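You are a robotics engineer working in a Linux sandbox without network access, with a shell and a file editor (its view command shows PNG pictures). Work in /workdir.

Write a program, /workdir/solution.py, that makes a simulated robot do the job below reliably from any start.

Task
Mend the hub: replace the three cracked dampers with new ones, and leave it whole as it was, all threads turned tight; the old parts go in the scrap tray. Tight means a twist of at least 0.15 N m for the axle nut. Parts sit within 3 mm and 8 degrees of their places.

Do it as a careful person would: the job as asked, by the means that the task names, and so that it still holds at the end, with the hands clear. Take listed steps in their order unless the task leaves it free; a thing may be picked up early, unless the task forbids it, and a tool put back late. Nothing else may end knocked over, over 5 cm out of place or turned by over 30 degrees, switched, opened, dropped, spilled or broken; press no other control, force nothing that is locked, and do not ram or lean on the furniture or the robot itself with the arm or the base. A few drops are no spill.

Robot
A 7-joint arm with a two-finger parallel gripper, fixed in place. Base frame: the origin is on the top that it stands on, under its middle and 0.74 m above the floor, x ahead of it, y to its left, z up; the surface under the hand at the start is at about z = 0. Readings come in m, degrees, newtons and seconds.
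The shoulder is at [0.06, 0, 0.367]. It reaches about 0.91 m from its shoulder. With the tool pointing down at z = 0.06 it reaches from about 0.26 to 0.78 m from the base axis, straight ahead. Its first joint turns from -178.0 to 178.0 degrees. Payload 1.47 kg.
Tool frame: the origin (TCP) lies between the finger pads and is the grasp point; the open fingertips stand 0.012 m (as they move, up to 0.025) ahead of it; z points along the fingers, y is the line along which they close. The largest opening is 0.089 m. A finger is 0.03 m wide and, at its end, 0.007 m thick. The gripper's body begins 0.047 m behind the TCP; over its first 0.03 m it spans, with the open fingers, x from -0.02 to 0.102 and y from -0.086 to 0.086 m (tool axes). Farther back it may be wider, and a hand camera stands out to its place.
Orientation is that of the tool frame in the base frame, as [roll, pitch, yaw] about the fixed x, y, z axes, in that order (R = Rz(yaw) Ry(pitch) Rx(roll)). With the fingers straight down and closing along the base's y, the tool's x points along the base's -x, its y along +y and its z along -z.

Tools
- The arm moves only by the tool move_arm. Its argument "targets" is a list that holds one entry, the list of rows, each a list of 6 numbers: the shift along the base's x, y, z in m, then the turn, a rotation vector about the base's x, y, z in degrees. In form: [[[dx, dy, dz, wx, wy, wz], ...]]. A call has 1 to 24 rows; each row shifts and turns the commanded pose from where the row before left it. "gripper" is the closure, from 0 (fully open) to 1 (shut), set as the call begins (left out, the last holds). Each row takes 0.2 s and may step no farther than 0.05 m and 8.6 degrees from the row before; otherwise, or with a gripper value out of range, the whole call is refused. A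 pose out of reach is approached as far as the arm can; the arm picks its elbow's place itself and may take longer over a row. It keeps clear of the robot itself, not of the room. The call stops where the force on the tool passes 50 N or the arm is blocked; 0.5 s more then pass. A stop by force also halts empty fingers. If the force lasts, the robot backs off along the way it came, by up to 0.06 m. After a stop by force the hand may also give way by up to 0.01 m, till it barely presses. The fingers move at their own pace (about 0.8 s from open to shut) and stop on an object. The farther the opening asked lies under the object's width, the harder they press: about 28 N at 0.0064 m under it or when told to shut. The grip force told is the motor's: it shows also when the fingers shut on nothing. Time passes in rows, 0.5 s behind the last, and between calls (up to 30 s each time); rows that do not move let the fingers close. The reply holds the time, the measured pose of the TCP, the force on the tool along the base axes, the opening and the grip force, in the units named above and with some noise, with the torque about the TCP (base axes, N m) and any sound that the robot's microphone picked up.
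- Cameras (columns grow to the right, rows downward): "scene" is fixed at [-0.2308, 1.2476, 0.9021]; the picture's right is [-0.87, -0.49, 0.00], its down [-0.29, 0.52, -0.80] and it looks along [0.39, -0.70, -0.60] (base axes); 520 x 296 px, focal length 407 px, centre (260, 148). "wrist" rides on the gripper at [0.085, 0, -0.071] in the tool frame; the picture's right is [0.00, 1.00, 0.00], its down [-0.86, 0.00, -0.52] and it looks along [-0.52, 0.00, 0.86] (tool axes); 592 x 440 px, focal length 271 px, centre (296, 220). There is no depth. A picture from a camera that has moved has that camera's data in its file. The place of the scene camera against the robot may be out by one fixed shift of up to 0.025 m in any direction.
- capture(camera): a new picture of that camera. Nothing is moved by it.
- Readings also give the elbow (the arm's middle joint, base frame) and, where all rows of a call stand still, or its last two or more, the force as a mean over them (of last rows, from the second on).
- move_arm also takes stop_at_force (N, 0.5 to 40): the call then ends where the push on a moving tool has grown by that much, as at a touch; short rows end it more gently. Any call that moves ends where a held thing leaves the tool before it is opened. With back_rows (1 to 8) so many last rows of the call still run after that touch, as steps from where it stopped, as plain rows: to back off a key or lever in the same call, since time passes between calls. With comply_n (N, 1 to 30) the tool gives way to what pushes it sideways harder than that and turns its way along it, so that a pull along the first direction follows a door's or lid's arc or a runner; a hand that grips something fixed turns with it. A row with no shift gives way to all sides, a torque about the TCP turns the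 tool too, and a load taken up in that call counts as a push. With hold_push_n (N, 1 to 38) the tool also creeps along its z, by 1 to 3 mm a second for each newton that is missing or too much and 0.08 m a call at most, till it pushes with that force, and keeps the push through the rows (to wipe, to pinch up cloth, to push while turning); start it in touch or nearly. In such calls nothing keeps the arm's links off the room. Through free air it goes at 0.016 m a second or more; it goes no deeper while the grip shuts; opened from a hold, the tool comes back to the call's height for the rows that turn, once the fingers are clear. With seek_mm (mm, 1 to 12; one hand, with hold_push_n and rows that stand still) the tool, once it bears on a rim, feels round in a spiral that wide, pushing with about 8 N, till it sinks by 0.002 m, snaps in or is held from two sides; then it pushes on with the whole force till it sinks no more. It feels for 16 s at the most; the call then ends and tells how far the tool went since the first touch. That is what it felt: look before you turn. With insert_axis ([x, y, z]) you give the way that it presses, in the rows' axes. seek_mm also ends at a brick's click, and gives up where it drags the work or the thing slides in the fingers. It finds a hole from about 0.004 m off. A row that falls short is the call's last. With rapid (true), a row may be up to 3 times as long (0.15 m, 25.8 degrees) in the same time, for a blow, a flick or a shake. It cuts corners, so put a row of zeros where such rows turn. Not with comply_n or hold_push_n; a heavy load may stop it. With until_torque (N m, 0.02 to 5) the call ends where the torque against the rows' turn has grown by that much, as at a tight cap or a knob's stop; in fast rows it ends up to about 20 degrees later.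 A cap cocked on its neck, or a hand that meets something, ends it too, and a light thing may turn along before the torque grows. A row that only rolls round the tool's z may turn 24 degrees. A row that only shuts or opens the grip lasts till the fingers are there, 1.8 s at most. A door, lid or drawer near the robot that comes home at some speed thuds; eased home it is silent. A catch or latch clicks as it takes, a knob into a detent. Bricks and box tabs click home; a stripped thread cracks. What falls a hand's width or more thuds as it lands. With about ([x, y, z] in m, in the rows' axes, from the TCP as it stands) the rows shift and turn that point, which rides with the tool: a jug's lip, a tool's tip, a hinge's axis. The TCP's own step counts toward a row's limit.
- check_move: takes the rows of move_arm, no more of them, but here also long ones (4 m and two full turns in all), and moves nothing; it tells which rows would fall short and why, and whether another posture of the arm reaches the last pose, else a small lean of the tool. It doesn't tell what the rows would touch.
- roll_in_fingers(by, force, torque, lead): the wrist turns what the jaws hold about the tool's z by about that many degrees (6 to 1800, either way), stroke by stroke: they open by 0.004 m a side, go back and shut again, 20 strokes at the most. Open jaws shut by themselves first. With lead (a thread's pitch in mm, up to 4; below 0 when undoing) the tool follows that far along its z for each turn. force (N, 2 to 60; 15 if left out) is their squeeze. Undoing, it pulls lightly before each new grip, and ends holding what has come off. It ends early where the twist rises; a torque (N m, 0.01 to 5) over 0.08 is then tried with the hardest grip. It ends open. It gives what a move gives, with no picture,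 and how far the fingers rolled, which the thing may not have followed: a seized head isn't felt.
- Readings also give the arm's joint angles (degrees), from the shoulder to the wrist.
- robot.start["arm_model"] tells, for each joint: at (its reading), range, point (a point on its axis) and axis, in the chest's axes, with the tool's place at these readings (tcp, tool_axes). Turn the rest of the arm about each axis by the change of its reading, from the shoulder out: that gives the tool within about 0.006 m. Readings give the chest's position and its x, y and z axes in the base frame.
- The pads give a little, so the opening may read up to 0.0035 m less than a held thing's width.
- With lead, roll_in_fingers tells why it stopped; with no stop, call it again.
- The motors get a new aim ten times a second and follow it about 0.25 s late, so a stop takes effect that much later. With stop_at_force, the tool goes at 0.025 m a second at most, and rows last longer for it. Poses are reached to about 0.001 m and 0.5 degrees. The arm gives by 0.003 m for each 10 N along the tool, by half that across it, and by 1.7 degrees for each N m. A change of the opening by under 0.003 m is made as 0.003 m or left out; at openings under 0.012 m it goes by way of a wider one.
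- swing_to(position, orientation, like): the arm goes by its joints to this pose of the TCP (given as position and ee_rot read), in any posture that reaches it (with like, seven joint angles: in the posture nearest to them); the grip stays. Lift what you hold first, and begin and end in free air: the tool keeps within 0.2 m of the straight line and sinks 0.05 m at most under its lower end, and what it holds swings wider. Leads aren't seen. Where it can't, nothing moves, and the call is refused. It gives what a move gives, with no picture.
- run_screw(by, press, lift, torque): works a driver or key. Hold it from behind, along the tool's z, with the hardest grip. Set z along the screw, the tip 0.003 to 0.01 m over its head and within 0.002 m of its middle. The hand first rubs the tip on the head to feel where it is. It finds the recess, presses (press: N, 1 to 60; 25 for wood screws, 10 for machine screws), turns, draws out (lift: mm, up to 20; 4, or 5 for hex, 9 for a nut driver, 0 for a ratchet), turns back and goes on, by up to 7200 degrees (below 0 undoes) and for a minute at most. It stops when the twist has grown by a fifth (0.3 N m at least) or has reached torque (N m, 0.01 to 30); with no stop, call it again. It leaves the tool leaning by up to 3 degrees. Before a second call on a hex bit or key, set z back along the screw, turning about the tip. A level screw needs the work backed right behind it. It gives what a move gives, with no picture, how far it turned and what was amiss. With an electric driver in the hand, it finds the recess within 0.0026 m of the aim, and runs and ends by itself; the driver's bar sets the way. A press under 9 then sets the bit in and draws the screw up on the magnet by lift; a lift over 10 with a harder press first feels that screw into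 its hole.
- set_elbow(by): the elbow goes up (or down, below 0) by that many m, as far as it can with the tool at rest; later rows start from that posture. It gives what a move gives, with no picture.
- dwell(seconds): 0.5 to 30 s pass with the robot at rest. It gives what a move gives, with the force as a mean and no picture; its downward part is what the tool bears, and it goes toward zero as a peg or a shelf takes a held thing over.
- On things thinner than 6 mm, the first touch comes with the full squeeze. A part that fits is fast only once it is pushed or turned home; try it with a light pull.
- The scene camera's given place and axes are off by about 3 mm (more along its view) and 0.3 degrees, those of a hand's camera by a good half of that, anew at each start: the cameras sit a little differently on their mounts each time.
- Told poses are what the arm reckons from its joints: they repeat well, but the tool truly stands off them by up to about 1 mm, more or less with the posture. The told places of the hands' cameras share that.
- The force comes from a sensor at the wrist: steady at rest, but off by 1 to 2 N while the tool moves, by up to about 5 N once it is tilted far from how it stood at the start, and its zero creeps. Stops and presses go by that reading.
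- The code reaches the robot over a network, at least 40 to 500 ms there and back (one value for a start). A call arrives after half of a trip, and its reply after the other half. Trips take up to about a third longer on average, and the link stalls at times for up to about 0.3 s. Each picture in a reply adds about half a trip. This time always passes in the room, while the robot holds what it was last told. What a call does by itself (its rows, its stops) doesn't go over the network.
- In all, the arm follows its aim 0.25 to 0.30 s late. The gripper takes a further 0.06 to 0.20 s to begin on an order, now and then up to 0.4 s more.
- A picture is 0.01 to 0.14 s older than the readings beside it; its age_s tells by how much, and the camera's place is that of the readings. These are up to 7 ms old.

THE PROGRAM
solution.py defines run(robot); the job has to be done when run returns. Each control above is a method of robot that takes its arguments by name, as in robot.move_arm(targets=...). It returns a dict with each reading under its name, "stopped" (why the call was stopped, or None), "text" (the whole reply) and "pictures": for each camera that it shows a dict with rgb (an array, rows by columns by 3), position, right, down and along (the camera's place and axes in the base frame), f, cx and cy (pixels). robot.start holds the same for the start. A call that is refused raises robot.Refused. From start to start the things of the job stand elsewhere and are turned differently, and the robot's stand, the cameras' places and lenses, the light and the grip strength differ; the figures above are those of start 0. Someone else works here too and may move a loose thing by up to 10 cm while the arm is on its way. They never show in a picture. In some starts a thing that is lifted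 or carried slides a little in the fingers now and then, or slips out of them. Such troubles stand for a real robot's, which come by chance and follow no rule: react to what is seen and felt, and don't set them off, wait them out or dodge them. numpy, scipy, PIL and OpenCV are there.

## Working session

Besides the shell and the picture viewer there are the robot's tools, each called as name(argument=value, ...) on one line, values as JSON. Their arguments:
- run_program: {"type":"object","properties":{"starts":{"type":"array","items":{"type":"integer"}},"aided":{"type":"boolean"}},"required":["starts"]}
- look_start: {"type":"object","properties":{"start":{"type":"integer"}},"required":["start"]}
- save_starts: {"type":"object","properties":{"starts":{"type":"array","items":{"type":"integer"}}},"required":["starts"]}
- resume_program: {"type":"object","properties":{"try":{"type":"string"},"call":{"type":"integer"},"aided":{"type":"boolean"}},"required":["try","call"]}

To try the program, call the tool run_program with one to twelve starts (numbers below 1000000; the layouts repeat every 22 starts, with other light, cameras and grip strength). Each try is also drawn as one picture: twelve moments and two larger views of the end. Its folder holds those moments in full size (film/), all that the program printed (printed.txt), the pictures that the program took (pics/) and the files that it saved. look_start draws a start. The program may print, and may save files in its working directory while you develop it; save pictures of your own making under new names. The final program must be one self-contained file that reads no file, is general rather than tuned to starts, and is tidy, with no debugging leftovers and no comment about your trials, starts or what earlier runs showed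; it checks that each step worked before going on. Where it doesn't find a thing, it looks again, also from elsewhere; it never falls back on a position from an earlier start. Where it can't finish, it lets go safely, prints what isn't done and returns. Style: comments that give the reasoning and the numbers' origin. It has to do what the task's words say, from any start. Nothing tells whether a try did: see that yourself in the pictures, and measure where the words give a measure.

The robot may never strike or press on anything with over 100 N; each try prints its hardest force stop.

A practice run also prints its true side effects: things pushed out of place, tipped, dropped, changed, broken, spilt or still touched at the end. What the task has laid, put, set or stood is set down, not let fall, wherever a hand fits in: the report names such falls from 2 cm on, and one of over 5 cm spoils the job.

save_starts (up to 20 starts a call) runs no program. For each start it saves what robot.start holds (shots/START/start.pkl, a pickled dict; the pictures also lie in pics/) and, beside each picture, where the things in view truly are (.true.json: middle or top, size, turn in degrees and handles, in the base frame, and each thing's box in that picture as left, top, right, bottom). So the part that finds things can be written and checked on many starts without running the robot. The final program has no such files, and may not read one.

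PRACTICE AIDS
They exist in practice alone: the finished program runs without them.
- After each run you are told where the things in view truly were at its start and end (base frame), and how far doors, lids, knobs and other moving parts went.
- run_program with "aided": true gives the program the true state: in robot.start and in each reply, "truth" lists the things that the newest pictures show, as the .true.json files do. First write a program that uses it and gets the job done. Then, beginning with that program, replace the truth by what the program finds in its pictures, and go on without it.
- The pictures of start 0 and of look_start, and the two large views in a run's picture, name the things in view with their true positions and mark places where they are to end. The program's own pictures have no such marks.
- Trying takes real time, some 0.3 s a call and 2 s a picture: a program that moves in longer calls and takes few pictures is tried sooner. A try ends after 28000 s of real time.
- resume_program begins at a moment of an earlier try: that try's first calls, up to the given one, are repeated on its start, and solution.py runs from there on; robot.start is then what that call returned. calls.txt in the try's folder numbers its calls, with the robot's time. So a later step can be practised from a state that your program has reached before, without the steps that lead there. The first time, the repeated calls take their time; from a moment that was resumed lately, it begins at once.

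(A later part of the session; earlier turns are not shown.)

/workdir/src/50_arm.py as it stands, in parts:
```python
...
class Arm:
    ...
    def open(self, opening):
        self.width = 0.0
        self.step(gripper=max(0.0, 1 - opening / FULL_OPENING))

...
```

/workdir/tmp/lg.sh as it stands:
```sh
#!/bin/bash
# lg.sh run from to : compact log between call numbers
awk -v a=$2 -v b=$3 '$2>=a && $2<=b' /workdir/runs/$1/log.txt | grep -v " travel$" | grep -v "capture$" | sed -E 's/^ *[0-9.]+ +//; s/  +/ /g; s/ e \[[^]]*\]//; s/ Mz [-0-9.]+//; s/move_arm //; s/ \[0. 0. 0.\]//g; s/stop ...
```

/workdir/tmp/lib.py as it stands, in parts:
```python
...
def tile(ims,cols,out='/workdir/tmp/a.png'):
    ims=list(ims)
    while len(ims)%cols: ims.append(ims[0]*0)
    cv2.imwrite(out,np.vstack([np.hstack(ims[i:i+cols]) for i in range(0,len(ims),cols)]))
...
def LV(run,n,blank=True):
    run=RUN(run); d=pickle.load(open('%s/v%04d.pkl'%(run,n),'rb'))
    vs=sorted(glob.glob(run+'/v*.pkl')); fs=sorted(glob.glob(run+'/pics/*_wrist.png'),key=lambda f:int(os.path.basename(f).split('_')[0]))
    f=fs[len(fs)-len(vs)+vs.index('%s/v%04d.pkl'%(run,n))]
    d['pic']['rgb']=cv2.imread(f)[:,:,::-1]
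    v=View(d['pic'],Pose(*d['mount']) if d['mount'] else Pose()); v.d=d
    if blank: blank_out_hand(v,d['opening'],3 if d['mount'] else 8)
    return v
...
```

run_program(starts=[60,61,62,63,64,65,66,67,56,59,50,69], aided=true)

```text
start 60: the program ran to its end; ended at 843 s after 765 calls; force stops 0; side effects: none; picture: runs/037_start60/film.png
truly, at the start (base frame, m): rear hub middle [0.072, 0.534, 0.066], turned 16.0 degrees; rear sprocket middle [0.072, 0.534, 0.077], turned 106.0 degrees; spacer collar middle [0.072, 0.534, 0.106], turned 16.0 degrees; new damper middle [-0.077, 0.307, 0.021], turned 91.0 degrees; new damper middle [-0.003, 0.353, 0.021], turned -82.0 degrees; new damper middle [-0.029, 0.433, 0.021], turned -132.0 degrees; axle nut middle [0.072, 0.534, 0.12], turned 16.0 degrees; hub scrap top [0.255, 0.653, 0.004], turned 39.0 degrees; scrap tray middle [0.255, 0.653, 0.018], turned 39.0 degrees; parts board middle [-0.053, 0.346, 0.005], turned 43.0 degrees
truly, at the end (base frame, m): rear hub middle [0.072, 0.534, 0.066], turned 16.0 degrees; rear sprocket middle [0.28, 0.339, 0.021], turned -91.0 degrees; spacer collar middle [0.312, 0.523, 0.008], turned -15.0 degrees; new damper middle [0.062, 0.569, 0.058], turned 106.0 degrees; new damper middle [0.108, 0.526, 0.058], turned -15.0 degrees; new damper middle [0.046, 0.507, 0.058], turned -134.0 degrees; axle nut middle [0.191, 0.43, 0.007], turned 133.0 degrees; cracked damper middle [0.279, 0.674, 0.016], turned 102.0 degrees; cracked damper middle [0.257, 0.632, 0.016], turned -137.0 degrees; cracked damper middle [0.208, 0.618, 0.016], turned -134.0 degrees; hub scrap top [0.255, 0.654, 0.004], turned 39.0 degrees; scrap tray middle [0.255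, 0.654, 0.018], turned 39.0 degrees; parts board middle [-0.053, 0.346, 0.005], turned 43.0 degrees
STOPPED at step 15 put the sprocket back : the arm finds no way
DROP spacer z8 r239; DROP sprocket z153 r11; 569s #293 pinch: a place is out of reach; #303 REF; 622s #304 seat: the arm finds no way; #305 REF; 630s #305 seat: the arm finds no way; #306 REF; 640s #306 seat: the arm finds no way; #307 REF; 649s #307 seat: the arm finds no way; #308 REF; 659s #308 seat: the arm finds no way; #309 REF; 668s #309 seat: the arm finds no way; #310 REF; 678s #310 seat: the arm finds no way; #311 REF; 688s #311 seat: the arm finds no way; #312 REF; 697s #312 seat: the

start 61: the program ran to its end; ended at 869 s after 477 calls; force stops 0; side effects: none; picture: runs/037_start61/film.png
truly, at the start (base frame, m): rear hub middle [0.259, 0.41, 0.066], turned -93.0 degrees; rear sprocket middle [0.259, 0.41, 0.077], turned -3.0 degrees; spacer collar middle [0.259, 0.41, 0.106], turned -93.0 degrees; new damper middle [0.384, 0.704, 0.021], turned 131.0 degrees; new damper middle [0.387, 0.619, 0.021], turned 173.0 degrees; new damper middle [0.269, 0.638, 0.021], turned -36.0 degrees; axle nut middle [0.259, 0.41, 0.12], turned -93.0 degrees; hub scrap top [0.253, 0.19, 0.004], turned -68.0 degrees
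truly, at the end (base frame, m): rear hub middle [0.259, 0.41, 0.066], turned -93.0 degrees; rear sprocket middle [0.26, 0.411, 0.077], turned -3.0 degrees; axle nut middle [0.259, 0.41, 0.12], turned 99.0 degrees; cracked damper middle [0.272, 0.149, 0.016], turned 35.0 degrees; cracked damper middle [0.231, 0.247, 0.016], turned 100.0 degrees; cracked damper middle [0.308, 0.165, 0.016], turned -146.0 degrees; hub scrap top [0.253, 0.19, 0.004], turned -68.0 degrees; scrap tray middle [0.253, 0.19, 0.018], turned -68.0 degrees; leaflet middle [0.556, 0.425, 0.133], turned -91.0 degrees
MENDED
DROP cracked damper z31 r257; 425s #232 pinch: the jaws missed the new damper; DROP new damper z58 r43; DROP spacer z64 r163

start 62: the program ran to its end; ended at 814 s after 444 calls; force stops 0; side effects: none; picture: runs/037_start62/film.png
truly, at the start (base frame, m): rear hub middle [0.462, 0.233, 0.066], turned -126.0 degrees; rear sprocket middle [0.462, 0.233, 0.077], turned -36.0 degrees; spacer collar middle [0.462, 0.233, 0.106], turned -126.0 degrees; new damper middle [0.772, 0.343, 0.019], turned 19.0 degrees; new damper middle [0.586, 0.409, 0.021], turned -68.0 degrees; new damper middle [0.596, 0.28, 0.021], turned 98.0 degrees; axle nut middle [0.462, 0.233, 0.12], turned -126.0 degrees; hub scrap top [0.322, 0.068, 0.004], turned -132.0 degrees; parts board middle [0.631, 0.369, 0.005], turned -135.0 degrees; scrap tray middle [0.322, 0.068, 0.018], turned -132.0 degrees
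truly, at the end (base frame, m): rear hub middle [0.462, 0.233, 0.066], turned -126.0 degrees; rear sprocket middle [0.463, 0.233, 0.077], turned -36.0 degrees; spacer collar middle [0.462, 0.233, 0.106], turned -120.0 degrees; axle nut middle [0.462, 0.233, 0.12], turned 64.0 degrees; cracked damper middle [0.322, 0.008, 0.016], turned -28.0 degrees; cracked damper middle [0.364, 0.114, 0.016], turned 35.0 degrees; cracked damper middle [0.329, 0.104, 0.016], turned -145.0 degrees; hub scrap top [0.322, 0.068, 0.004], turned -132.0 degrees; scrap tray middle [0.322, 0.068, 0.018], turned -132.0 degrees; leaflet middle [0.648, 0.038, 0.133], turned -136.0 degrees
MENDED
DROP sprocket z157 r0; DROP sprocket z143 r1; 635s #353 pinch: the jaws missed the axle nut; DROP axle nut z121 r0

start 63: the program ran to its end; ended at 851 s after 469 calls; force stops 0; side effects: none; picture: runs/037_start63/film.png
truly, at the start (base frame, m): rear hub middle [0.22, 0.49, 0.066], turned -120.0 degrees; rear sprocket middle [0.22, 0.49, 0.077], turned -30.0 degrees; spacer collar middle [0.22, 0.49, 0.106], turned -120.0 degrees; new damper middle [0.427, 0.59, 0.021], turned 10.0 degrees; new damper middle [0.573, 0.562, 0.019], turned 6.0 degrees; new damper middle [0.475, 0.544, 0.021], turned 108.0 degrees; axle nut middle [0.22, 0.49, 0.12], turned -120.0 degrees; hub scrap top [0.11, 0.307, 0.004], turned -130.0 degrees; leaflet middle [0.466, 0.279, 0.133], turned -133.0 degrees
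truly, at the end (base frame, m): rear hub middle [0.22, 0.49, 0.066], turned -120.0 degrees; rear sprocket middle [0.22, 0.489, 0.077], turned -30.0 degrees; spacer collar middle [0.221, 0.49, 0.106], turned -126.0 degrees; axle nut middle [0.22, 0.49, 0.12], turned 107.0 degrees; cracked damper middle [0.149, 0.355, 0.016], turned -104.0 degrees; cracked damper middle [0.074, 0.262, 0.016], turned 87.0 degrees; cracked damper middle [0.052, 0.3, 0.016], turned -73.0 degrees; hub scrap top [0.11, 0.307, 0.004], turned -130.0 degrees; scrap tray middle [0.11, 0.307, 0.018], turned -130.0 degrees; leaflet middle [0.466, 0.279, 0.133], turned -133.0 degrees
MENDED
DROP new damper z153 r34; DROP new damper z21 r163

start 64: the program ran to its end; ended at 850 s after 408 calls; force stops 0; side effects: none; picture: runs/037_start64/film.png
truly, at the start (base frame, m): rear hub middle [0.435, 0.19, 0.066], turned -121.0 degrees; rear sprocket middle [0.435, 0.19, 0.077], turned -31.0 degrees; spacer collar middle [0.435, 0.19, 0.106], turned -121.0 degrees; new damper middle [0.572, 0.321, 0.021], turned 127.0 degrees; new damper middle [0.576, 0.222, 0.021], turned 62.0 degrees; new damper middle [0.714, 0.33, 0.021], turned 157.0 degrees; axle nut middle [0.435, 0.19, 0.12], turned -121.0 degrees; hub scrap top [0.325, -0.005, 0.004], turned -125.0 degrees; leaflet middle [0.601, -0.084, 0.133], turned -132.0 degrees; scrap tray middle [0.325, -0.005, 0.018], turned -125.0 degrees; parts board middle [0.629, 0.295, 0.005], turned -134.0 degrees
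truly, at the end (base frame, m): rear hub middle [0.435, 0.19, 0.066], turned -121.0 degrees; rear sprocket middle [0.435, 0.19, 0.077], turned -31.0 degrees; spacer collar middle [0.435, 0.19, 0.106], turned -123.0 degrees; axle nut middle [0.435, 0.19, 0.12], turned 122.0 degrees; cracked damper middle [0.326, -0.002, 0.016], turned 45.0 degrees; cracked damper middle [0.35, 0.032, 0.016], turned 6.0 degrees; cracked damper middle [0.331, -0.065, 0.016], turned 161.0 degrees; hub scrap top [0.325, -0.005, 0.004], turned -125.0 degrees; scrap tray middle [0.325, -0.005, 0.018], turned -125.0 degrees; leaflet middle [0.601, -0.084, 0.133], turned -132.0 degrees
MENDED
529s #260 seat: the part slipped

start 65: the program ran to its end; ended at 775 s after 392 calls; force stops 0; side effects: none; picture: runs/037_start65/film.png
truly, at the start (base frame, m): rear hub middle [0.502, 0.167, 0.066], turned -106.0 degrees; rear sprocket middle [0.502, 0.167, 0.077], turned -16.0 degrees; spacer collar middle [0.502, 0.167, 0.106], turned -106.0 degrees; new damper middle [0.646, 0.296, 0.021], turned -87.0 degrees; new damper middle [0.69, 0.158, 0.012], turned 59.0 degrees; new damper middle [0.746, 0.344, 0.021], turned -101.0 degrees; axle nut middle [0.502, 0.167, 0.12], turned -106.0 degrees; hub scrap top [0.362, 0.0, 0.004], turned -134.0 degrees; scrap tray middle [0.362, 0.0, 0.018], turned -134.0 degrees
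truly, at the end (base frame, m): rear hub middle [0.502, 0.167, 0.066], turned -106.0 degrees; rear sprocket middle [0.502, 0.167, 0.077], turned -16.0 degrees; spacer collar middle [0.502, 0.167, 0.106], turned -102.0 degrees; axle nut middle [0.502, 0.167, 0.12], turned 115.0 degrees; cracked damper middle [0.323, -0.044, 0.016], turned 20.0 degrees; cracked damper middle [0.406, 0.042, 0.016], turned 37.0 degrees; cracked damper middle [0.375, 0.01, 0.016], turned -163.0 degrees; hub scrap top [0.362, 0.0, 0.004], turned -134.0 degrees; scrap tray middle [0.362, 0.0, 0.018], turned -134.0 degrees; leaflet middle [0.742, -0.035, 0.133], turned -130.0 degrees
MENDED
DROP new damper z21 r300; 416s #209 lift: the hand was held up on its way

start 66: the program ran to its end; ended at 44 s after 23 calls; force stops 0; side effects: none; picture: runs/037_start66/film.png
truly, at the start (base frame, m): rear hub middle [0.362, 0.386, 0.066], turned -66.0 degrees; rear sprocket middle [0.362, 0.386, 0.077], turned 24.0 degrees; spacer collar middle [0.362, 0.386, 0.106], turned -66.0 degrees; new damper middle [0.288, 0.71, 0.021], turned 57.0 degrees; new damper middle [0.337, 0.62, 0.021], turned 149.0 degrees; new damper middle [0.244, 0.52, 0.021], turned 171.0 degrees; axle nut middle [0.362, 0.386, 0.12], turned -66.0 degrees; hub scrap top [0.289, 0.18, 0.004], turned -94.0 degrees
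truly, at the end (base frame, m): rear hub middle [0.362, 0.386, 0.066], turned -66.0 degrees; rear sprocket middle [0.362, 0.386, 0.077], turned 24.0 degrees; spacer collar middle [0.362, 0.386, 0.106], turned -66.0 degrees; new damper middle [0.288, 0.71, 0.021], turned 57.0 degrees; new damper middle [0.337, 0.62, 0.021], turned 149.0 degrees; new damper middle [0.244, 0.52, 0.021], turned 171.0 degrees; axle nut middle [0.362, 0.386, 0.12], turned -66.0 degrees; hub scrap top [0.289, 0.18, 0.004], turned -94.0 degrees
Traceback (most recent call last):
  File "solution.py", line 1920, in g
    r = f(self, *a, **k)
  File "solution.py", line 1522, in survey
    raise Mishap('the tray, the board or the leaflet is not to be found')
<run_path>.Mishap: the tray, the board or the leaflet is not to be found

During handling of the above exception, another exception occurred:

Traceback (most recent call last):
  File "solution.py", line 1985, in run
    trouble = job.persist(step)
  File "solution.py", line 1811, in persist
    step()
    ~~~~^^
  File "solution.py", line 1926, in g
    if sum('not to be found' in n for n in D['notes']) > 2: raise RuntimeError('lost for good')
                                                            ^^^^^^^^^^^^^^^^^^^^^^^^^^^^^^^^^^^
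RuntimeError: lost for good

18s #11 survey: the tray, the board or the leaflet is not to be found

start 67: the program ran to its end; ended at 683 s after 404 calls; force stops 0; side effects: none; picture: runs/037_start67/film.png
truly, at the start (base frame, m): rear hub middle [0.394, -0.223, 0.066], turned 130.0 degrees; rear sprocket middle [0.394, -0.223, 0.077], turned -140.0 degrees; spacer collar middle [0.394, -0.223, 0.106], turned 130.0 degrees; new damper middle [0.636, -0.254, 0.021], turned 23.0 degrees; new damper middle [0.571, -0.238, 0.021], turned -35.0 degrees; new damper middle [0.696, -0.385, 0.021], turned -131.0 degrees; axle nut middle [0.394, -0.223, 0.12], turned 130.0 degrees; hub scrap top [0.183, -0.293, 0.004], turned -179.0 degrees; scrap tray middle [0.183, -0.293, 0.018], turned -179.0 degrees
truly, at the end (base frame, m): rear hub middle [0.394, -0.223, 0.066], turned 130.0 degrees; rear sprocket middle [0.394, -0.223, 0.077], turned -140.0 degrees; spacer collar middle [0.394, -0.223, 0.106], turned 134.0 degrees; axle nut middle [0.394, -0.223, 0.12], turned 3.0 degrees; cracked damper middle [0.14, -0.255, 0.016], turned 108.0 degrees; cracked damper middle [0.245, -0.294, 0.016], turned -12.0 degrees; cracked damper middle [0.141, -0.295, 0.016], turned 105.0 degrees; hub scrap top [0.183, -0.293, 0.004], turned -179.0 degrees; scrap tray middle [0.183, -0.293, 0.018], turned -179.0 degrees; leaflet middle [0.434, -0.526, 0.133], turned -177.0 degrees
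MENDED
DROP axle nut z131 r0

start 56: the program ran to its end; ended at 1197 s after 612 calls; force stops 0; side effects: none; picture: runs/037_start56/film.png
truly, at the start (base frame, m): rear hub middle [0.289, 0.358, 0.066], turned -102.0 degrees; rear sprocket middle [0.289, 0.358, 0.077], turned -12.0 degrees; new damper middle [0.288, 0.697, 0.021], turned -41.0 degrees; new damper middle [0.319, 0.615, 0.021], turned -15.0 degrees; new damper middle [0.405, 0.557, 0.021], turned 57.0 degrees; axle nut middle [0.289, 0.358, 0.12], turned -102.0 degrees; hub scrap top [0.287, 0.155, 0.004], turned -87.0 degrees; leaflet middle [0.567, 0.364, 0.133], turned -93.0 degrees; scrap tray middle [0.287, 0.155, 0.018], turned -87.0 degrees
truly, at the end (base frame, m): rear hub middle [0.289, 0.358, 0.066], turned -102.0 degrees; rear sprocket middle [0.289, 0.358, 0.077], turned -12.0 degrees; spacer collar middle [0.289, 0.359, 0.106], turned -109.0 degrees; axle nut middle [0.289, 0.358, 0.12], turned 91.0 degrees; cracked damper middle [0.284, 0.201, 0.016], turned 42.0 degrees; cracked damper middle [0.29, 0.11, 0.016], turned 26.0 degrees; cracked damper middle [0.331, 0.115, 0.016], turned -157.0 degrees; hub scrap top [0.287, 0.155, 0.004], turned -87.0 degrees; scrap tray middle [0.287, 0.155, 0.018], turned -87.0 degrees; leaflet middle [0.567, 0.364, 0.133], turned -93.0 degrees
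MENDED
DROP new damper z46 r44; DROP new damper z20 r238; 570s #300 seat: the part slipped; 688s #360 lift: the part slipped; 797s #411 seat: the sprocket does not go in; 852s #441 seat: the part slipped; 950s #491 seat: the sprocket does not go in

start 59: the program ran to its end; ended at 798 s after 399 calls; force stops 0; side effects: none; picture: runs/037_start59/film.png
truly, at the start (base frame, m): rear hub middle [0.454, 0.236, 0.066], turned -122.0 degrees; rear sprocket middle [0.454, 0.236, 0.077], turned -32.0 degrees; spacer collar middle [0.454, 0.236, 0.106], turned -122.0 degrees; new damper middle [0.791, 0.219, 0.021], turned 138.0 degrees; new damper middle [0.72, 0.28, 0.021], turned 78.0 degrees; new damper middle [0.698, 0.154, 0.021], turned 104.0 degrees; axle nut middle [0.454, 0.236, 0.12], turned -122.0 degrees; hub scrap top [0.38, 0.014, 0.004], turned -147.0 degrees
truly, at the end (base frame, m): rear hub middle [0.455, 0.236, 0.066], turned -122.0 degrees; rear sprocket middle [0.455, 0.237, 0.077], turned -32.0 degrees; spacer collar middle [0.455, 0.237, 0.106], turned -119.0 degrees; axle nut middle [0.455, 0.236, 0.12], turned 66.0 degrees; cracked damper middle [0.393, 0.022, 0.016], turned 3.0 degrees; cracked damper middle [0.332, -0.018, 0.016], turned -9.0 degrees; cracked damper middle [0.432, 0.046, 0.016], turned -173.0 degrees; hub scrap top [0.38, 0.014, 0.004], turned -147.0 degrees; scrap tray middle [0.38, 0.014, 0.018], turned -147.0 degrees; leaflet middle [0.738, -0.058, 0.133], turned -135.0 degrees
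MENDED

start 50: the program ran to its end; ended at 690 s after 400 calls; force stops 0; side effects: none; picture: runs/037_start50/film.png
truly, at the start (base frame, m): rear hub middle [0.398, -0.376, 0.066], turned 180.0 degrees; rear sprocket middle [0.398, -0.376, 0.077], turned -90.0 degrees; spacer collar middle [0.398, -0.376, 0.106], turned 180.0 degrees; new damper middle [0.57, -0.248, 0.021], turned -18.0 degrees; new damper middle [0.641, -0.26, 0.021], turned 26.0 degrees; new damper middle [0.499, -0.287, 0.021], turned 2.0 degrees; axle nut middle [0.398, -0.376, 0.12], turned 180.0 degrees; hub scrap top [0.183, -0.265, 0.004], turned 176.0 degrees; scrap tray middle [0.183, -0.265, 0.018], turned 176.0 degrees; parts board middle [0.601, -0.298, 0.005], turned -178.0 degrees
truly, at the end (base frame, m): rear hub middle [0.398, -0.376, 0.066], turned 180.0 degrees; rear sprocket middle [0.398, -0.376, 0.077], turned -90.0 degrees; spacer collar middle [0.398, -0.376, 0.106], turned 174.0 degrees; axle nut middle [0.398, -0.376, 0.12], turned 46.0 degrees; cracked damper middle [0.139, -0.263, 0.016], turned -133.0 degrees; cracked damper middle [0.244, -0.272, 0.016], turned -11.0 degrees; cracked damper middle [0.122, -0.301, 0.016], turned 41.0 degrees; hub scrap top [0.183, -0.265, 0.004], turned 176.0 degrees; scrap tray middle [0.183, -0.265, 0.018], turned 176.0 degrees; leaflet middle [0.396, -0.572, 0.133], turned 179.0 degrees
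MENDED
DROP cracked damper z113 r44; #194 REF

start 69: the program ran to its end; ended at 796 s after 491 calls; force stops 0; side effects: none; picture: runs/037_start69/film.png
truly, at the start (base frame, m): rear hub middle [0.209, -0.49, 0.066], turned 140.0 degrees; rear sprocket middle [0.209, -0.49, 0.077], turned -130.0 degrees; spacer collar middle [0.209, -0.49, 0.106], turned 140.0 degrees; new damper middle [0.358, -0.522, 0.021], turned -101.0 degrees; new damper middle [0.414, -0.622, 0.021], turned 140.0 degrees; new damper middle [0.317, -0.653, 0.021], turned 54.0 degrees; axle nut middle [0.209, -0.49, 0.12], turned 140.0 degrees; hub scrap top [0.081, -0.301, 0.004], turned 142.0 degrees; scrap tray middle [0.081, -0.301, 0.018], turned 142.0 degrees; leaflet middle [-0.037, -0.587, 0.133], turned 130.0 degrees
truly, at the end (base frame, m): rear hub middle [0.209, -0.49, 0.066], turned 140.0 degrees; rear sprocket middle [0.209, -0.491, 0.077], turned -130.0 degrees; spacer collar middle [0.209, -0.49, 0.106], turned 135.0 degrees; axle nut middle [0.209, -0.49, 0.12], turned 143.0 degrees; cracked damper middle [0.105, -0.297, 0.016], turned -82.0 degrees; cracked damper middle [0.129, -0.341, 0.016], turned -48.0 degrees; cracked damper middle [0.045, -0.276, 0.016], turned 87.0 degrees; hub scrap top [0.081, -0.302, 0.004], turned 142.0 degrees; scrap tray middle [0.081, -0.302, 0.018], turned 142.0 degrees; leaflet middle [-0.037, -0.587, 0.133], turned 130.0 degrees
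MENDED
DROP axle nut z149 r144; DROP axle nut z126 r75; DROP axle nut z76 r144
```

```bash
cd /workdir; tmp/lg.sh 037_start66 0 30 200 | head -40; python3 - <<'E'
exec(open('/workdir/tmp/lib.py').read())
ns=sorted(int(f[-8:-4]) for f in glob.glob('/workdir/runs/037_start66/v*.pkl'))
print(ns)
tile([LV('037_start66',n).rgb[:,:,::-1] for n in ns[:6]],3)
E
```

```text
0 #### STEP 0 find the things
0 survey
1 . d=2x [-79.6 -8. 0. ] -> [387.4 32.3 400.5] F[-0.2, 0.1, 0.0] w 0.0889 ff 0.0 
2 . swing_to dq=0 q=[6, -33, 0, 133, 0, 45, 0] -> [498. 43.8 499.5] F[-0.3, 0.0, 0.0] w 0.0889 ff 0.2 
4 . swing_to dq=0 q=[36, -33, -1, 133, 0, 45, 0] -> [417.7 256.5 499.5] F[-0.2, 0.2, 0.1] w 0.0889 ff 0.0 
6 . swing_to dq=0 q=[17, -33, 0, 133, 0, 45, 0] -> [479.3 134.3 500. ] F[-0.1, 0.3, -0.1] w 0.0889 ff 0.0 
8 . swing_to dq=1 q=[51, -33, 1, 133, 1, 45, 0] -> [325.8 351. 499.4] F[-0.1, -0.1, -0.1] w 0.0889 ff 0.0 
10 . swing_to dq=2 q=[85, -32, 2, 132, 2, 45, -1] -> [ 77.7 440.9 500. ] F[0.0, -0.1, 0.4] w 0.0889 ff 0.0 
11 find_tray (289.1 176.0 0.0 | y85.5 t0.0) score 1.71
11 find_board (290.6 610.0 0.0 | y0.0 t0.0) score 0.89
11 find_leaflet (477.6 388.5 0.0 | y-89.6 t0.0) score 1.54
11 MISHAP the tray, the board or the leaflet is not to be found
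11 recover
11 survey
12 . swing_to dq=0 q=[15, -33, 0, 133, 1, 45, 0] -> [484.1 118.8 499.7] F[0.1, -0.1, -0.1] w 0.0889 ff 0.1 
14 . swing_to dq=1 q=[49, -33, 1, 133, 1, 45, -1] -> [340. 339.2 500. ] F[-0.1, -0.1, 0.1] w 0.0889 ff 0.0 
16 . swing_to dq=2 q=[83, -33, 2, 133, 1, 45, -1] -> [ 93.2 438. 500. ] F[0.3, -0.3, -0.2] w 0.0889 ff 0.1 
17 find_tray (289.1 176.0 0.0 | y85.5 t0.0) score 1.70
17 find_board (290.6 611.5 0.0 | y0.0 t0.0) score 0.89
17 find_leaflet (477.6 388.0 0.0 | y-89.6 t0.0) score 1.55
17 MISHAP the tray, the board or the leaflet is not to be found
17 recover
17 survey
18 . swing_to dq=0 q=[13, -33, 0, 133, 0, 45, 0] -> [487.2 104.6 499.8] F[-0.1, -0.1, -0.4] w 0.0889 ff 0.0 
20 . swing_to dq=1 q=[47, -33, 1, 133, 1, 45, -1] -> [351.2 328.8 500. ] F[-0.2, 0.0, 0.0] w 0.0889 ff 0.1 
22 . swing_to dq=1 q=[82, -33, 1, 133, 2, 45, -1] -> [109.1 437. 499.5] F[0.0, -0.1, -0.2] w 0.0889 ff 0.1 
23 find_tray (289.1 176.0 0.0 | y85.5 t0.0) score 1.70
23 find_board (290.6 611.5 0.0 | y0.0 t0.0) score 0.89
23 find_leaflet (477.6 388.5 0.0 | y-89.6 t0.0) score 1.54
23 MISHAP the tray, the board or the leaflet is not to be found
23 Traceback (most recent call last):
[3, 5, 7, 9, 11, 13, 15, 17, 19, 21, 23]
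```

View /workdir/tmp/a.png

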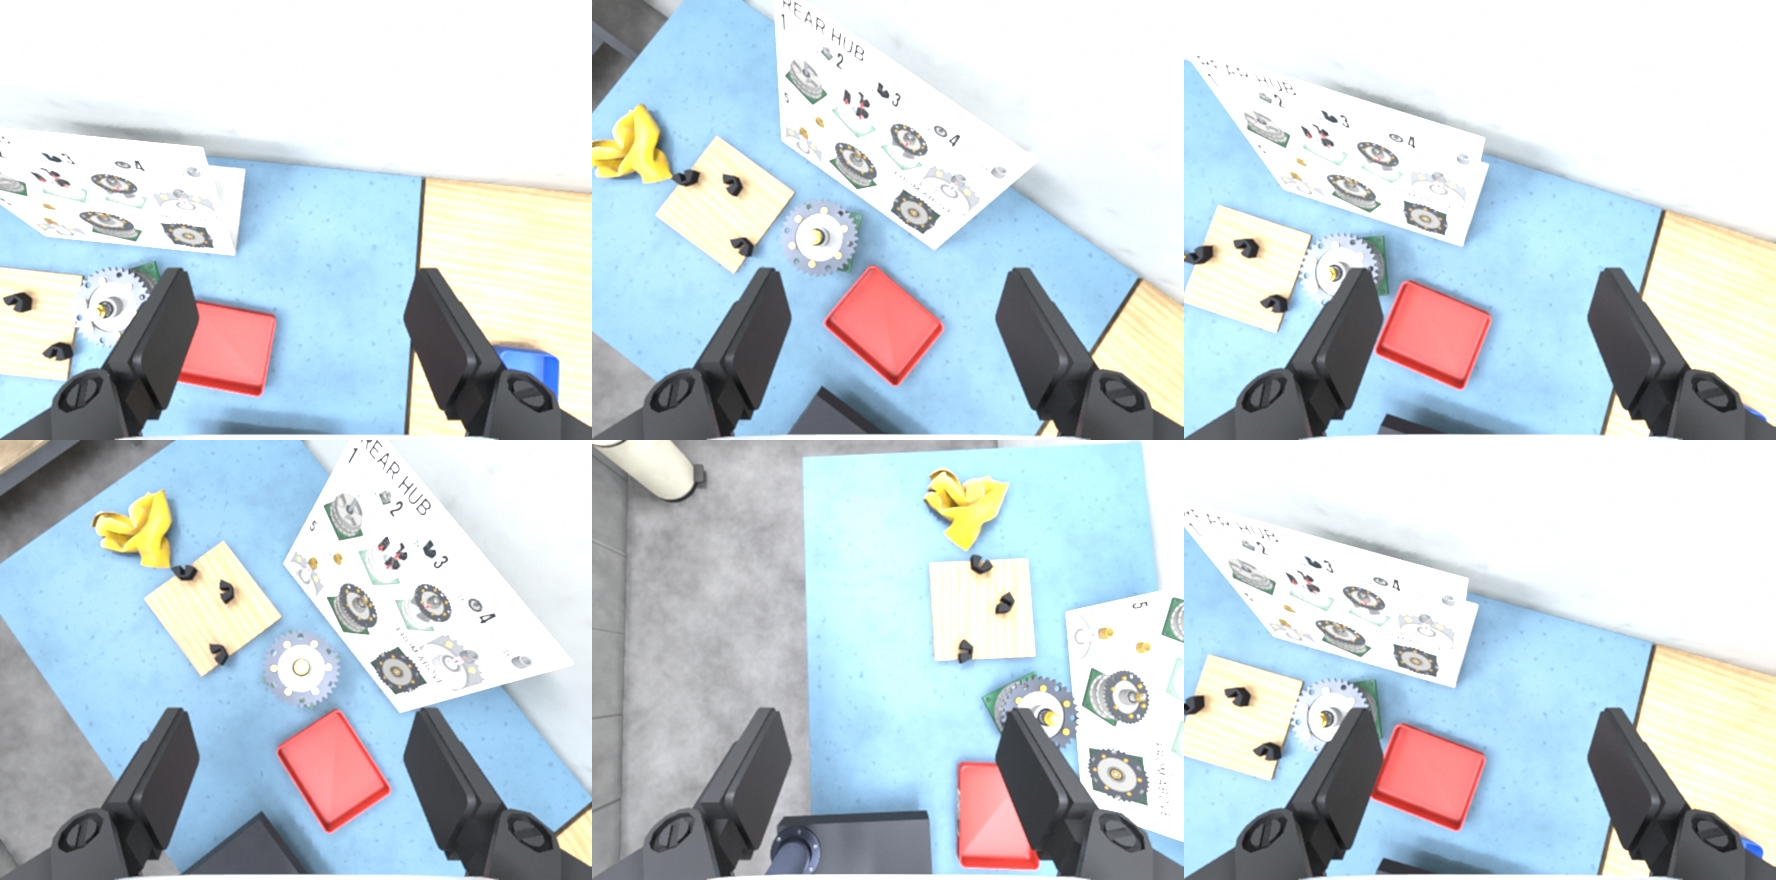

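save_starts(starts=[1000,1001,1002,1003,1004,1005,1006,1007,1008,1009,1010,1011,1012,1013,1014,1015,1016,1017,1018,1019])

```text
shots/1000: start.pkl, pics/000_scene.true.json, pics/000_wrist.true.json
shots/1001: start.pkl, pics/000_scene.true.json, pics/000_wrist.true.json
shots/1002: start.pkl, pics/000_scene.true.json, pics/000_wrist.true.json
shots/1003: start.pkl, pics/000_scene.true.json, pics/000_wrist.true.json
shots/1004: start.pkl, pics/000_scene.true.json, pics/000_wrist.true.json
shots/1005: start.pkl, pics/000_scene.true.json, pics/000_wrist.true.json
shots/1006: start.pkl, pics/000_scene.true.json, pics/000_wrist.true.json
shots/1007: start.pkl, pics/000_scene.true.json, pics/000_wrist.true.json
shots/1008: start.pkl, pics/000_scene.true.json, pics/000_wrist.true.json
shots/1009: start.pkl, pics/000_scene.true.json, pics/000_wrist.true.json
shots/1010: start.pkl, pics/000_scene.true.json, pics/000_wrist.true.json
shots/1011: start.pkl, pics/000_scene.true.json, pics/000_wrist.true.json
shots/1012: start.pkl, pics/000_scene.true.json, pics/000_wrist.true.json
shots/1013: start.pkl, pics/000_scene.true.json, pics/000_wrist.true.json
shots/1014: start.pkl, pics/000_scene.true.json, pics/000_wrist.true.json
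shots/1015: start.pkl, pics/000_scene.true.json, pics/000_wrist.true.json
shots/1016: start.pkl, pics/000_scene.true.json, pics/000_wrist.true.json
shots/1017: start.pkl, pics/000_scene.true.json, pics/000_wrist.true.json
shots/1018: start.pkl, pics/000_scene.true.json, pics/000_wrist.true.json
shots/1019: start.pkl, pics/000_scene.true.json, pics/000_wrist.true.json
```

```bash
cd /workdir; ls shots/1000 shots/1000/pics; tmp/lg.sh 037_start60 270 306 200 | grep -v "best_fit\|measure_grip" | awk '!(/REFUSED/ && n++>5)' | head -70
```

```text
shots/1000:
pics
start.pkl

shots/1000/pics:
000_scene.json
000_scene.png
000_scene.true.json
000_wrist.json
000_wrist.png
000_wrist.true.json
270 = (249.9 294.8 0.0 | y-47.9 t0.0) TRUTH d=[-0.1 -0.2 0. ] yaw 72.0 tilt 0
271 . saf=4.0 d=5x [ 0.1 -0.1 -24.9] -> [249.6 295.4 86.3] F[0.0, -0.2, -0.2] w 0.0576 ff 0.0 
272 . saf=4.0 d=9x [ 0. 0. -35.] -> [249.4 295.3 51.4] F[0.3, 0.0, 0.2] w 0.0576 ff 0.1 
273 . gripper=1.0 d=1x -> [249.7 295.2 51.3] F[0.31, -0.15, 0.58] w 0.0416 ff 27.4 
273 lift sprocket 0.035
274 . d=3x [ 0. 0. 35.] -> [249.2 294.8 86.2] F[0.1, -0.4, -6.1] w 0.0416 ff 28.0 
275 = (-0.10 -0.00 51.62 | [ 0. -0.1 0.2]) rate 0.79 TRUTH d=[-0.5 0.6 -0.2] yaw 72.0 tilt 0
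275 can_seat
275 = True
275 seat 0.131 0.058
276 . d=3x [ 0. 0. 83.4] -> [249.8 294.3 169.5] F[0.4, -0.3, -6.2] w 0.0416 ff 28.0 
278 !!!! DROP sprocket z153 r11
279 . swing_to dq=4 q=[84, 20, 4, 113, -2, 48, 2] -> [ 80.7 528.2 204.2] F[0.38, -0.28, -0.01] w 0.0 ff 22.9 
279 MISHAP the part slipped
279 recover
280 . gripper=1.0 d=1x -> [ 80.7 528.2 204.3] F[0.39, -0.28, -0.04] w 0.0 ff 22.4 
281 . gripper=0.82 d=1x -> [ 80.7 527.9 204.2] F[0.36, -0.25, -0.02] w 0.016 ff 0.1 
281 fit_part sprocket
281 locate_part sprocket
282 . swing_to dq=0 q=[91, 20, 0, 115, 0, 45, 62] -> [ 52.3 523.4 188.4] F[0.1, -0.1, 0.2] w 0.016 ff 0.1 
284 . swing_to dq=4 q=[83, 20, 4, 115, -2, 45, -61] -> [ 91. 522.1 188. ] F[0.2, -0.2, 0.1] w 0.016 ff 0.1 
285 is_fitted sprocket
285 = False (80.6 528.1 152.7 | y-18.2 t0.2) TRUTH d=[-47.3 56.1 120.7] yaw 89.0 tilt 44
285 find sprocket
286 . swing_to dq=1 q=[89, 17, -2, 100, 1, 63, 0] -> [ 82.3 551.8 300.9] F[0.2, -0.2, -0.1] w 0.016 ff 0.0 
288 . swing_to dq=7 q=[84, 12, 7, 106, -2, 61, -86] -> [ 57. 529.2 300. ] F[0.3, -0.3, 0.1] w 0.016 ff 0.0 
289 examine [0.081 0.528 0.06 ] 0.08
290 . swing_to dq=1 q=[89, 18, -1, 113, 0, 49, 60] -> [ 75.8 525.2 215.1] F[-0.1, -0.3, -0.3] w 0.016 ff 0.0 
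292 . swing_to dq=2 q=[84, 18, 3, 113, -2, 49, -60] -> [ 85.7 524.5 215.3] F[0.2, -0.5, 0.1] w 0.016 ff 0.1 
293 = rating 0.75 (124.4 485.5 37.0 | y-17.8 t44.3) TRUTH d=[-0.1 -0.8 -1. ] yaw 89.0 tilt 44
293 = (124.4 485.5 37.0 | y-17.8 t44.3) TRUTH d=[-0.1 -0.8 -1. ] yaw 89.0 tilt 44
293 take_for_seating sprocket
293 pinch sprocket
293 choose_grasp sprocket 0
293 = (-0.0 0.0 51.6 | y-105.0 t180.0) w 0.042 open 0.058
293 MISHAP a place is out of reach
293 recover
293 fit_part sprocket
293 locate_part sprocket
293 take_for_seating sprocket
293 pinch sprocket
293 choose_grasp sprocket 0
293 = (-0.0 0.0 51.6 | y-105.0 t180.0) w 0.042 open 0.058
293 MISHAP a place is out of reach
293 recover
293 fit_part sprocket
293 locate_part sprocket
293 take_for_seating sprocket
293 pinch sprocket
293 choose_grasp sprocket 0
293 = (-0.0 0.0 51.6 | y-90.0 t180.0) w 0.042 open 0.058
294 . swing_to dq=3 q=[92, 19, -46, 171, -59, -58, -135] -> [127. 331.4 170.1] F[0.7, 0.3, -0.5] w 0.016 ff 0.1 
295 . d=4x [ 15.9 78.4 -53.1] -> [143.2 410. 116.5] F[0.6, 0.1, -0.6] w 0.016 ff 0.0 
296 . gripper=0.35 d=1x -> [143.1 409.8 116.9] F[0.68, 0.04, -0.7] w 0.0576 ff 0.1 
296 confirm sprocket
297 = (124.5 487.5 37.0 | y-17.8 t44.3) TRUTH d=[-0. 1.2 -1. ] yaw 89.0 tilt 44
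298 . saf=4.0 d=6x [ -4.1 19. -17.9] -> [139.3 429. 98.9] F[0.6, -0.1, -0.9] w 0.0576 ff 0.1 
299 . saf=4.0 d=9x [ -5.8 23.7 -25.1] -> [133.5 452.8 73.9] F[0.5, 0.1, -0.7] w 0.0576 ff 0.0 
300 . gripper=1.0 d=1x -> [133.1 452.7 74.1] F[0.43, -0.05, -0.54] w 0.0416 ff 27.6 
300 lift sprocket 0.037
301 . d=3x [ 0. 0. 35.] -> [132.8 453.3 109.2] F[0.5, -0.2, -6.7] w 0.0416 ff 27.6 
302 = (0.02 -0.05 50.92 | [ 0.1 -0.3 -0.2]) rate 0.80 TRUTH d=[-0.1 0.8 0.3] yaw 89.0 tilt 44
302 can_seat
302 = True
302 seat 0.131 0.058
303 . d=4x [ 0. 0. 141.1] -> [132.8 452.6 249.8] F[0.3, -0.1, -7.4] w 0.0416 ff 28.2 
303 REFUSED swing_to it found no way there; nothing [0.07 0.53 0.25] [ 180. -0. -104.] [ 79. 17. 11. 109. -4. 55. -165.]
303 REFUSED swing_to it found no way there; nothing [0.21 0.56 0.26] [-175. 35. -115.] [ 84. 12. -12. 127. -43. 10. -130.]
304 . d=1x [ 0. 0. 20.] -> [133. 452.5 269.3] F[0.5, -0.1, -7.1] w 0.0416 ff 27.2 
304 REFUSED swing_to it found no way there; nothing [0.07 0.53 0.27] [ 180. -0. -104.] [ 78. 16. 12. 107. -4. 58. -165.]
```

```bash
cd /workdir && cat > tmp/light.py <<'E'
import glob,cv2,numpy as np,os,re,sys
rows={}
def stat(f):
    im=cv2.imread(f)[:,:,::-1]; s=cv2.GaussianBlur(im.astype('f4'),(0,0),1)
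    h,sa,v=cv2.split(cv2.cvtColor(s/255,cv2.COLOR_RGB2HSV)); m=(h>170)&(h<225)&(sa>0.13)&(v>0.15)
    if m.sum()<4000: return None
    noise=np.median(np.abs(im-cv2.GaussianBlur(im.astype('f4'),(0,0),1.0))[m])
    return np.median(s[m],0),np.percentile(v[m],95),np.median(h[m]),np.median(sa[m]),noise,f
for d in glob.glob('/workdir/shots/*'): 
    r=stat(d+'/pics/000_wrist.png')
    if r: rows[int(d.split('/')[-1])]=r
for d in sorted(glob.glob('/workdir/runs/*')):
    fs=sorted(glob.glob(d+'/pics/*_wrist.png'),key=lambda f:int(os.path.basename(f).split('_')[0]))
    if len(fs)>3:
        r=stat(fs[3])
        if r: rows[int(d.split('start')[-1])]=r
o=sorted(rows,key=lambda k:rows[k][0][1])
print(len(o))
if __name__=='__main__':
  for k in o[:6]+o[6:-9:8]+o[-9:]: r=rows[k]; print(k,r[0].round(),'v95 %.2f hue %.0f sat %.2f noise %.1f'%r[1:5])
  for i,n in ((2,'hue'),(3,'sat'),(4,'noise')):
    s=sorted(rows,key=lambda k:rows[k][i]); print(n,[(k,round(float(rows[k][i]),2)) for k in s[:4]+s[-4:]])
E
python3 tmp/light.py
```

```text
77
33 [ 73.  96. 117.] v95 0.60 hue 207 sat 0.38 noise 0.5
0 [ 77.  98. 107.] v95 0.51 hue 199 sat 0.28 noise 0.6
1010 [ 77.  99. 112.] v95 0.53 hue 201 sat 0.32 noise 0.6
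53 [ 78. 101. 118.] v95 0.53 hue 205 sat 0.34 noise 0.9
1013 [ 88. 108. 121.] v95 0.51 hue 204 sat 0.27 noise 0.4
2 [ 84. 108. 122.] v95 0.54 hue 202 sat 0.31 noise 0.6
24 [ 90. 108. 116.] v95 0.49 hue 198 sat 0.22 noise 0.8
36 [ 97. 117. 129.] v95 0.58 hue 204 sat 0.24 noise 1.1
63 [ 99. 120. 131.] v95 0.56 hue 200 sat 0.24 noise 1.0
1014 [ 94. 123. 137.] v95 0.60 hue 200 sat 0.31 noise 0.6
65 [101. 126. 134.] v95 0.62 hue 195 sat 0.25 noise 0.6
1015 [100. 130. 140.] v95 0.63 hue 195 sat 0.29 noise 1.0
64 [101. 134. 149.] v95 0.65 hue 198 sat 0.32 noise 0.6
11 [110. 137. 150.] v95 0.66 hue 199 sat 0.26 noise 1.1
10 [110. 144. 158.] v95 0.75 hue 197 sat 0.30 noise 0.7
55 [121. 145. 156.] v95 0.66 hue 199 sat 0.22 noise 0.8
17 [112. 150. 176.] v95 0.83 hue 205 sat 0.36 noise 1.1
1008 [114. 150. 171.] v95 0.76 hue 203 sat 0.33 noise 0.8
69 [113. 151. 171.] v95 0.76 hue 200 sat 0.34 noise 0.6
1019 [130. 152. 163.] v95 0.70 hue 200 sat 0.20 noise 0.5
6 [121. 154. 180.] v95 0.80 hue 207 sat 0.34 noise 1.0
8 [125. 155. 170.] v95 0.72 hue 200 sat 0.26 noise 0.8
66 [183. 233. 255.] v95 1.00 hue 198 sat 0.28 noise 0.5
hue [(46, 187.42), (56, 190.12), (59, 192.22), (51, 192.54), (1012, 205.84), (6, 207.16), (33, 207.29), (1009, 207.81)]
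sat [(1001, 0.17), (59, 0.18), (1019, 0.2), (46, 0.21), (57, 0.37), (1009, 0.37), (33, 0.38), (1012, 0.39)]
noise [(23, 0.43), (1006, 0.44), (1013, 0.44), (1003, 0.46), (40, 1.29), (30, 1.35), (41, 1.36), (5, 1.37)]
```

```bash
cd /workdir && ls runs/037_start66/pics | head -5; python3 - <<'E'
import cv2,numpy as np,glob
fs=sorted(glob.glob('/workdir/runs/037_start66/film/*'))
print(fs[:3])
a=cv2.imread('/workdir/runs/037_start66/film.png'); cv2.imwrite('/workdir/tmp/a.png',np.vstack([a[:200],a[600:]]))
E
cat runs/037_start66/pics/000_wrist.json
```

```text
000_scene.json
000_scene.png
000_wrist.json
000_wrist.png
004_wrist.json
['/workdir/runs/037_start66/film/00_0s.png', '/workdir/runs/037_start66/film/01_5s.png', '/workdir/runs/037_start66/film/02_5s.png']
{"position": [0.3823, 0.0405, 0.4716], "right": [0.0004, 1.0, -0.0005], "down": [0.8563, -0.0, 0.5165], "along": [0.5165, -0.0007, -0.8563], "f": 271.2, "cx": 296.0, "cy": 220.0, "age_s": 0.05}
```

View /workdir/tmp/a.png

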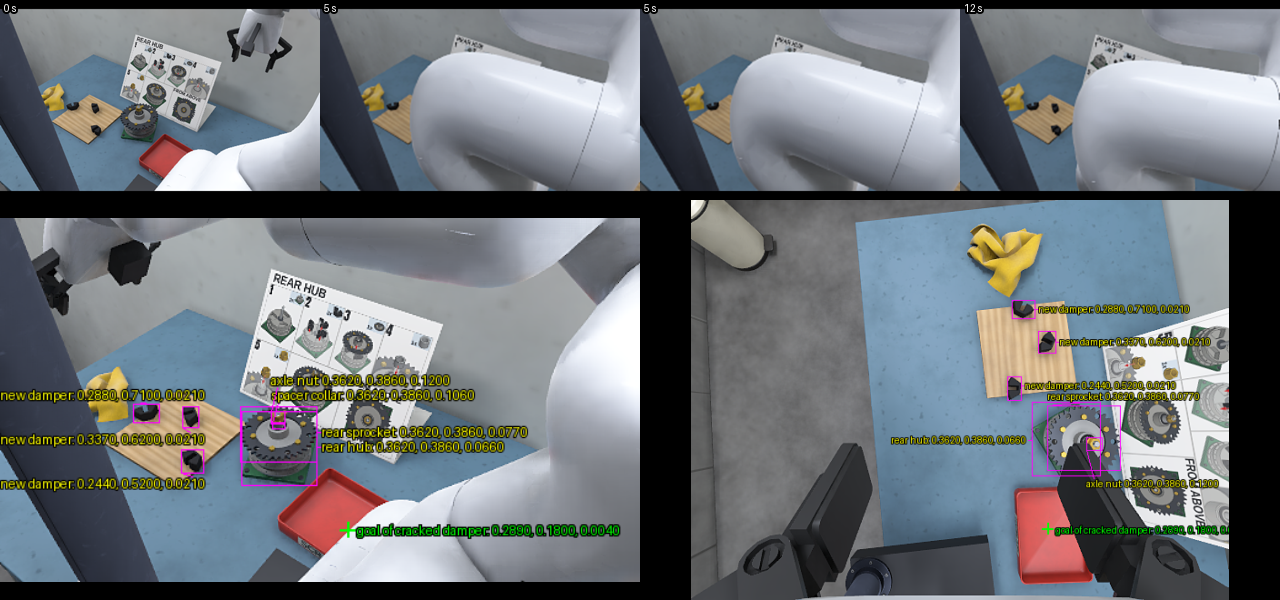

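```bash
cd /workdir && python3 - <<'E'
import cv2,numpy as np,glob,os
a=cv2.imread('/workdir/runs/037_start66/pics/000_wrist.png'); b=cv2.imread('/workdir/runs/037_start66/pics/000_scene.png')
b=cv2.copyMakeBorder(b,0,440-b.shape[0],0,0,0)
cv2.imwrite('/workdir/tmp/a.png',np.hstack([a,b]))
for r in ['037_start66','037_start69','037_start60','036_start57','027_start33']:
    fs=sorted(glob.glob('/workdir/runs/%s/pics/*_wrist.png'%r),key=lambda f:int(os.path.basename(f).split('_')[0]))
    out=[]
    for f in fs[:40:3]:
        im=cv2.imread(f); s=cv2.GaussianBlur(im[:,:,::-1].astype('f4'),(0,0),1)
        h,sa,v=cv2.split(cv2.cvtColor(s/255,cv2.COLOR_RGB2HSV)); m=(h>170)&(h<225)&(sa>0.13)&(v>0.15)
        out.append('%d/%d'%(im.mean(),np.median(s[m][:,1]) if m.sum()>2000 else 0))
    print(r,*out)
E
```

```text
037_start66 210/224 216/233 214/227 214/225
037_start69 123/150 146/150 132/150 132/149 128/143 122/134 115/128 119/145 119/144 110/141 138/144 122/145 133/150 131/163
037_start60 106/131 135/138 109/113 101/122 115/129 101/124 103/121 96/126 100/117 98/118 114/136 113/134 92/115 111/124
036_start57 90/115 106/124 100/127 113/132 118/121 100/117 110/133 96/116 89/125 98/125 97/121 105/125 100/120 95/112
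027_start33 124/128 139/142 117/134 112/105 113/125 115/116 94/118 99/130 114/129 101/117 108/121 111/138 104/130 118/146
```

View /workdir/tmp/a.png

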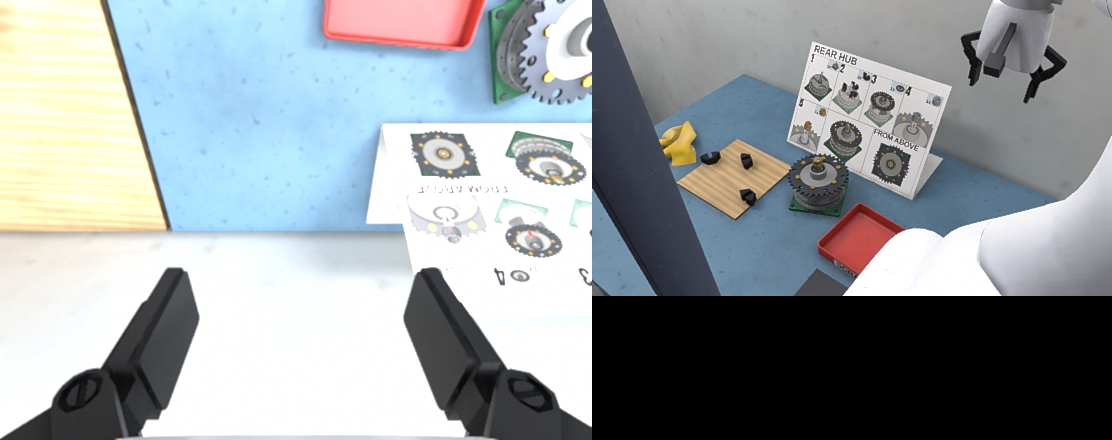

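save_starts(starts=[1020,1021,1022,1023,1024,1025,1026,1027,1028,1029,1030,1031,1032,1033,1034,1035,1036,1037,1038,1039])

```text
shots/1020: start.pkl, pics/000_scene.true.json, pics/000_wrist.true.json
shots/1021: start.pkl, pics/000_scene.true.json, pics/000_wrist.true.json
shots/1022: start.pkl, pics/000_scene.true.json, pics/000_wrist.true.json
shots/1023: start.pkl, pics/000_scene.true.json, pics/000_wrist.true.json
shots/1024: start.pkl, pics/000_scene.true.json, pics/000_wrist.true.json
shots/1025: start.pkl, pics/000_scene.true.json, pics/000_wrist.true.json
shots/1026: start.pkl, pics/000_scene.true.json, pics/000_wrist.true.json
shots/1027: start.pkl, pics/000_scene.true.json, pics/000_wrist.true.json
shots/1028: start.pkl, pics/000_scene.true.json, pics/000_wrist.true.json
shots/1029: start.pkl, pics/000_scene.true.json, pics/000_wrist.true.json
shots/1030: start.pkl, pics/000_scene.true.json, pics/000_wrist.true.json
shots/1031: start.pkl, pics/000_scene.true.json, pics/000_wrist.true.json
shots/1032: start.pkl, pics/000_scene.true.json, pics/000_wrist.true.json
shots/1033: start.pkl, pics/000_scene.true.json, pics/000_wrist.true.json
shots/1034: start.pkl, pics/000_scene.true.json, pics/000_wrist.true.json
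shots/1035: start.pkl, pics/000_scene.true.json, pics/000_wrist.true.json
shots/1036: start.pkl, pics/000_scene.true.json, pics/000_wrist.true.json
shots/1037: start.pkl, pics/000_scene.true.json, pics/000_wrist.true.json
shots/1038: start.pkl, pics/000_scene.true.json, pics/000_wrist.true.json
shots/1039: start.pkl, pics/000_scene.true.json, pics/000_wrist.true.json
```

save_starts(starts=[1040,1041,1042,1043,1044,1045,1046,1047,1048,1049,1050,1051,1052,1053,1054,1055,1056,1057,1058,1059])

```text
shots/1040: start.pkl, pics/000_scene.true.json, pics/000_wrist.true.json
shots/1041: start.pkl, pics/000_scene.true.json, pics/000_wrist.true.json
shots/1042: start.pkl, pics/000_scene.true.json, pics/000_wrist.true.json
shots/1043: start.pkl, pics/000_scene.true.json, pics/000_wrist.true.json
shots/1044: start.pkl, pics/000_scene.true.json, pics/000_wrist.true.json
shots/1045: start.pkl, pics/000_scene.true.json, pics/000_wrist.true.json
shots/1046: start.pkl, pics/000_scene.true.json, pics/000_wrist.true.json
shots/1047: start.pkl, pics/000_scene.true.json, pics/000_wrist.true.json
shots/1048: start.pkl, pics/000_scene.true.json, pics/000_wrist.true.json
shots/1049: start.pkl, pics/000_scene.true.json, pics/000_wrist.true.json
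shots/1050: start.pkl, pics/000_scene.true.json, pics/000_wrist.true.json
shots/1051: start.pkl, pics/000_scene.true.json, pics/000_wrist.true.json
shots/1052: start.pkl, pics/000_scene.true.json, pics/000_wrist.true.json
shots/1053: start.pkl, pics/000_scene.true.json, pics/000_wrist.true.json
shots/1054: start.pkl, pics/000_scene.true.json, pics/000_wrist.true.json
shots/1055: start.pkl, pics/000_scene.true.json, pics/000_wrist.true.json
shots/1056: start.pkl, pics/000_scene.true.json, pics/000_wrist.true.json
shots/1057: start.pkl, pics/000_scene.true.json, pics/000_wrist.true.json
shots/1058: start.pkl, pics/000_scene.true.json, pics/000_wrist.true.json
shots/1059: start.pkl, pics/000_scene.true.json, pics/000_wrist.true.json
```

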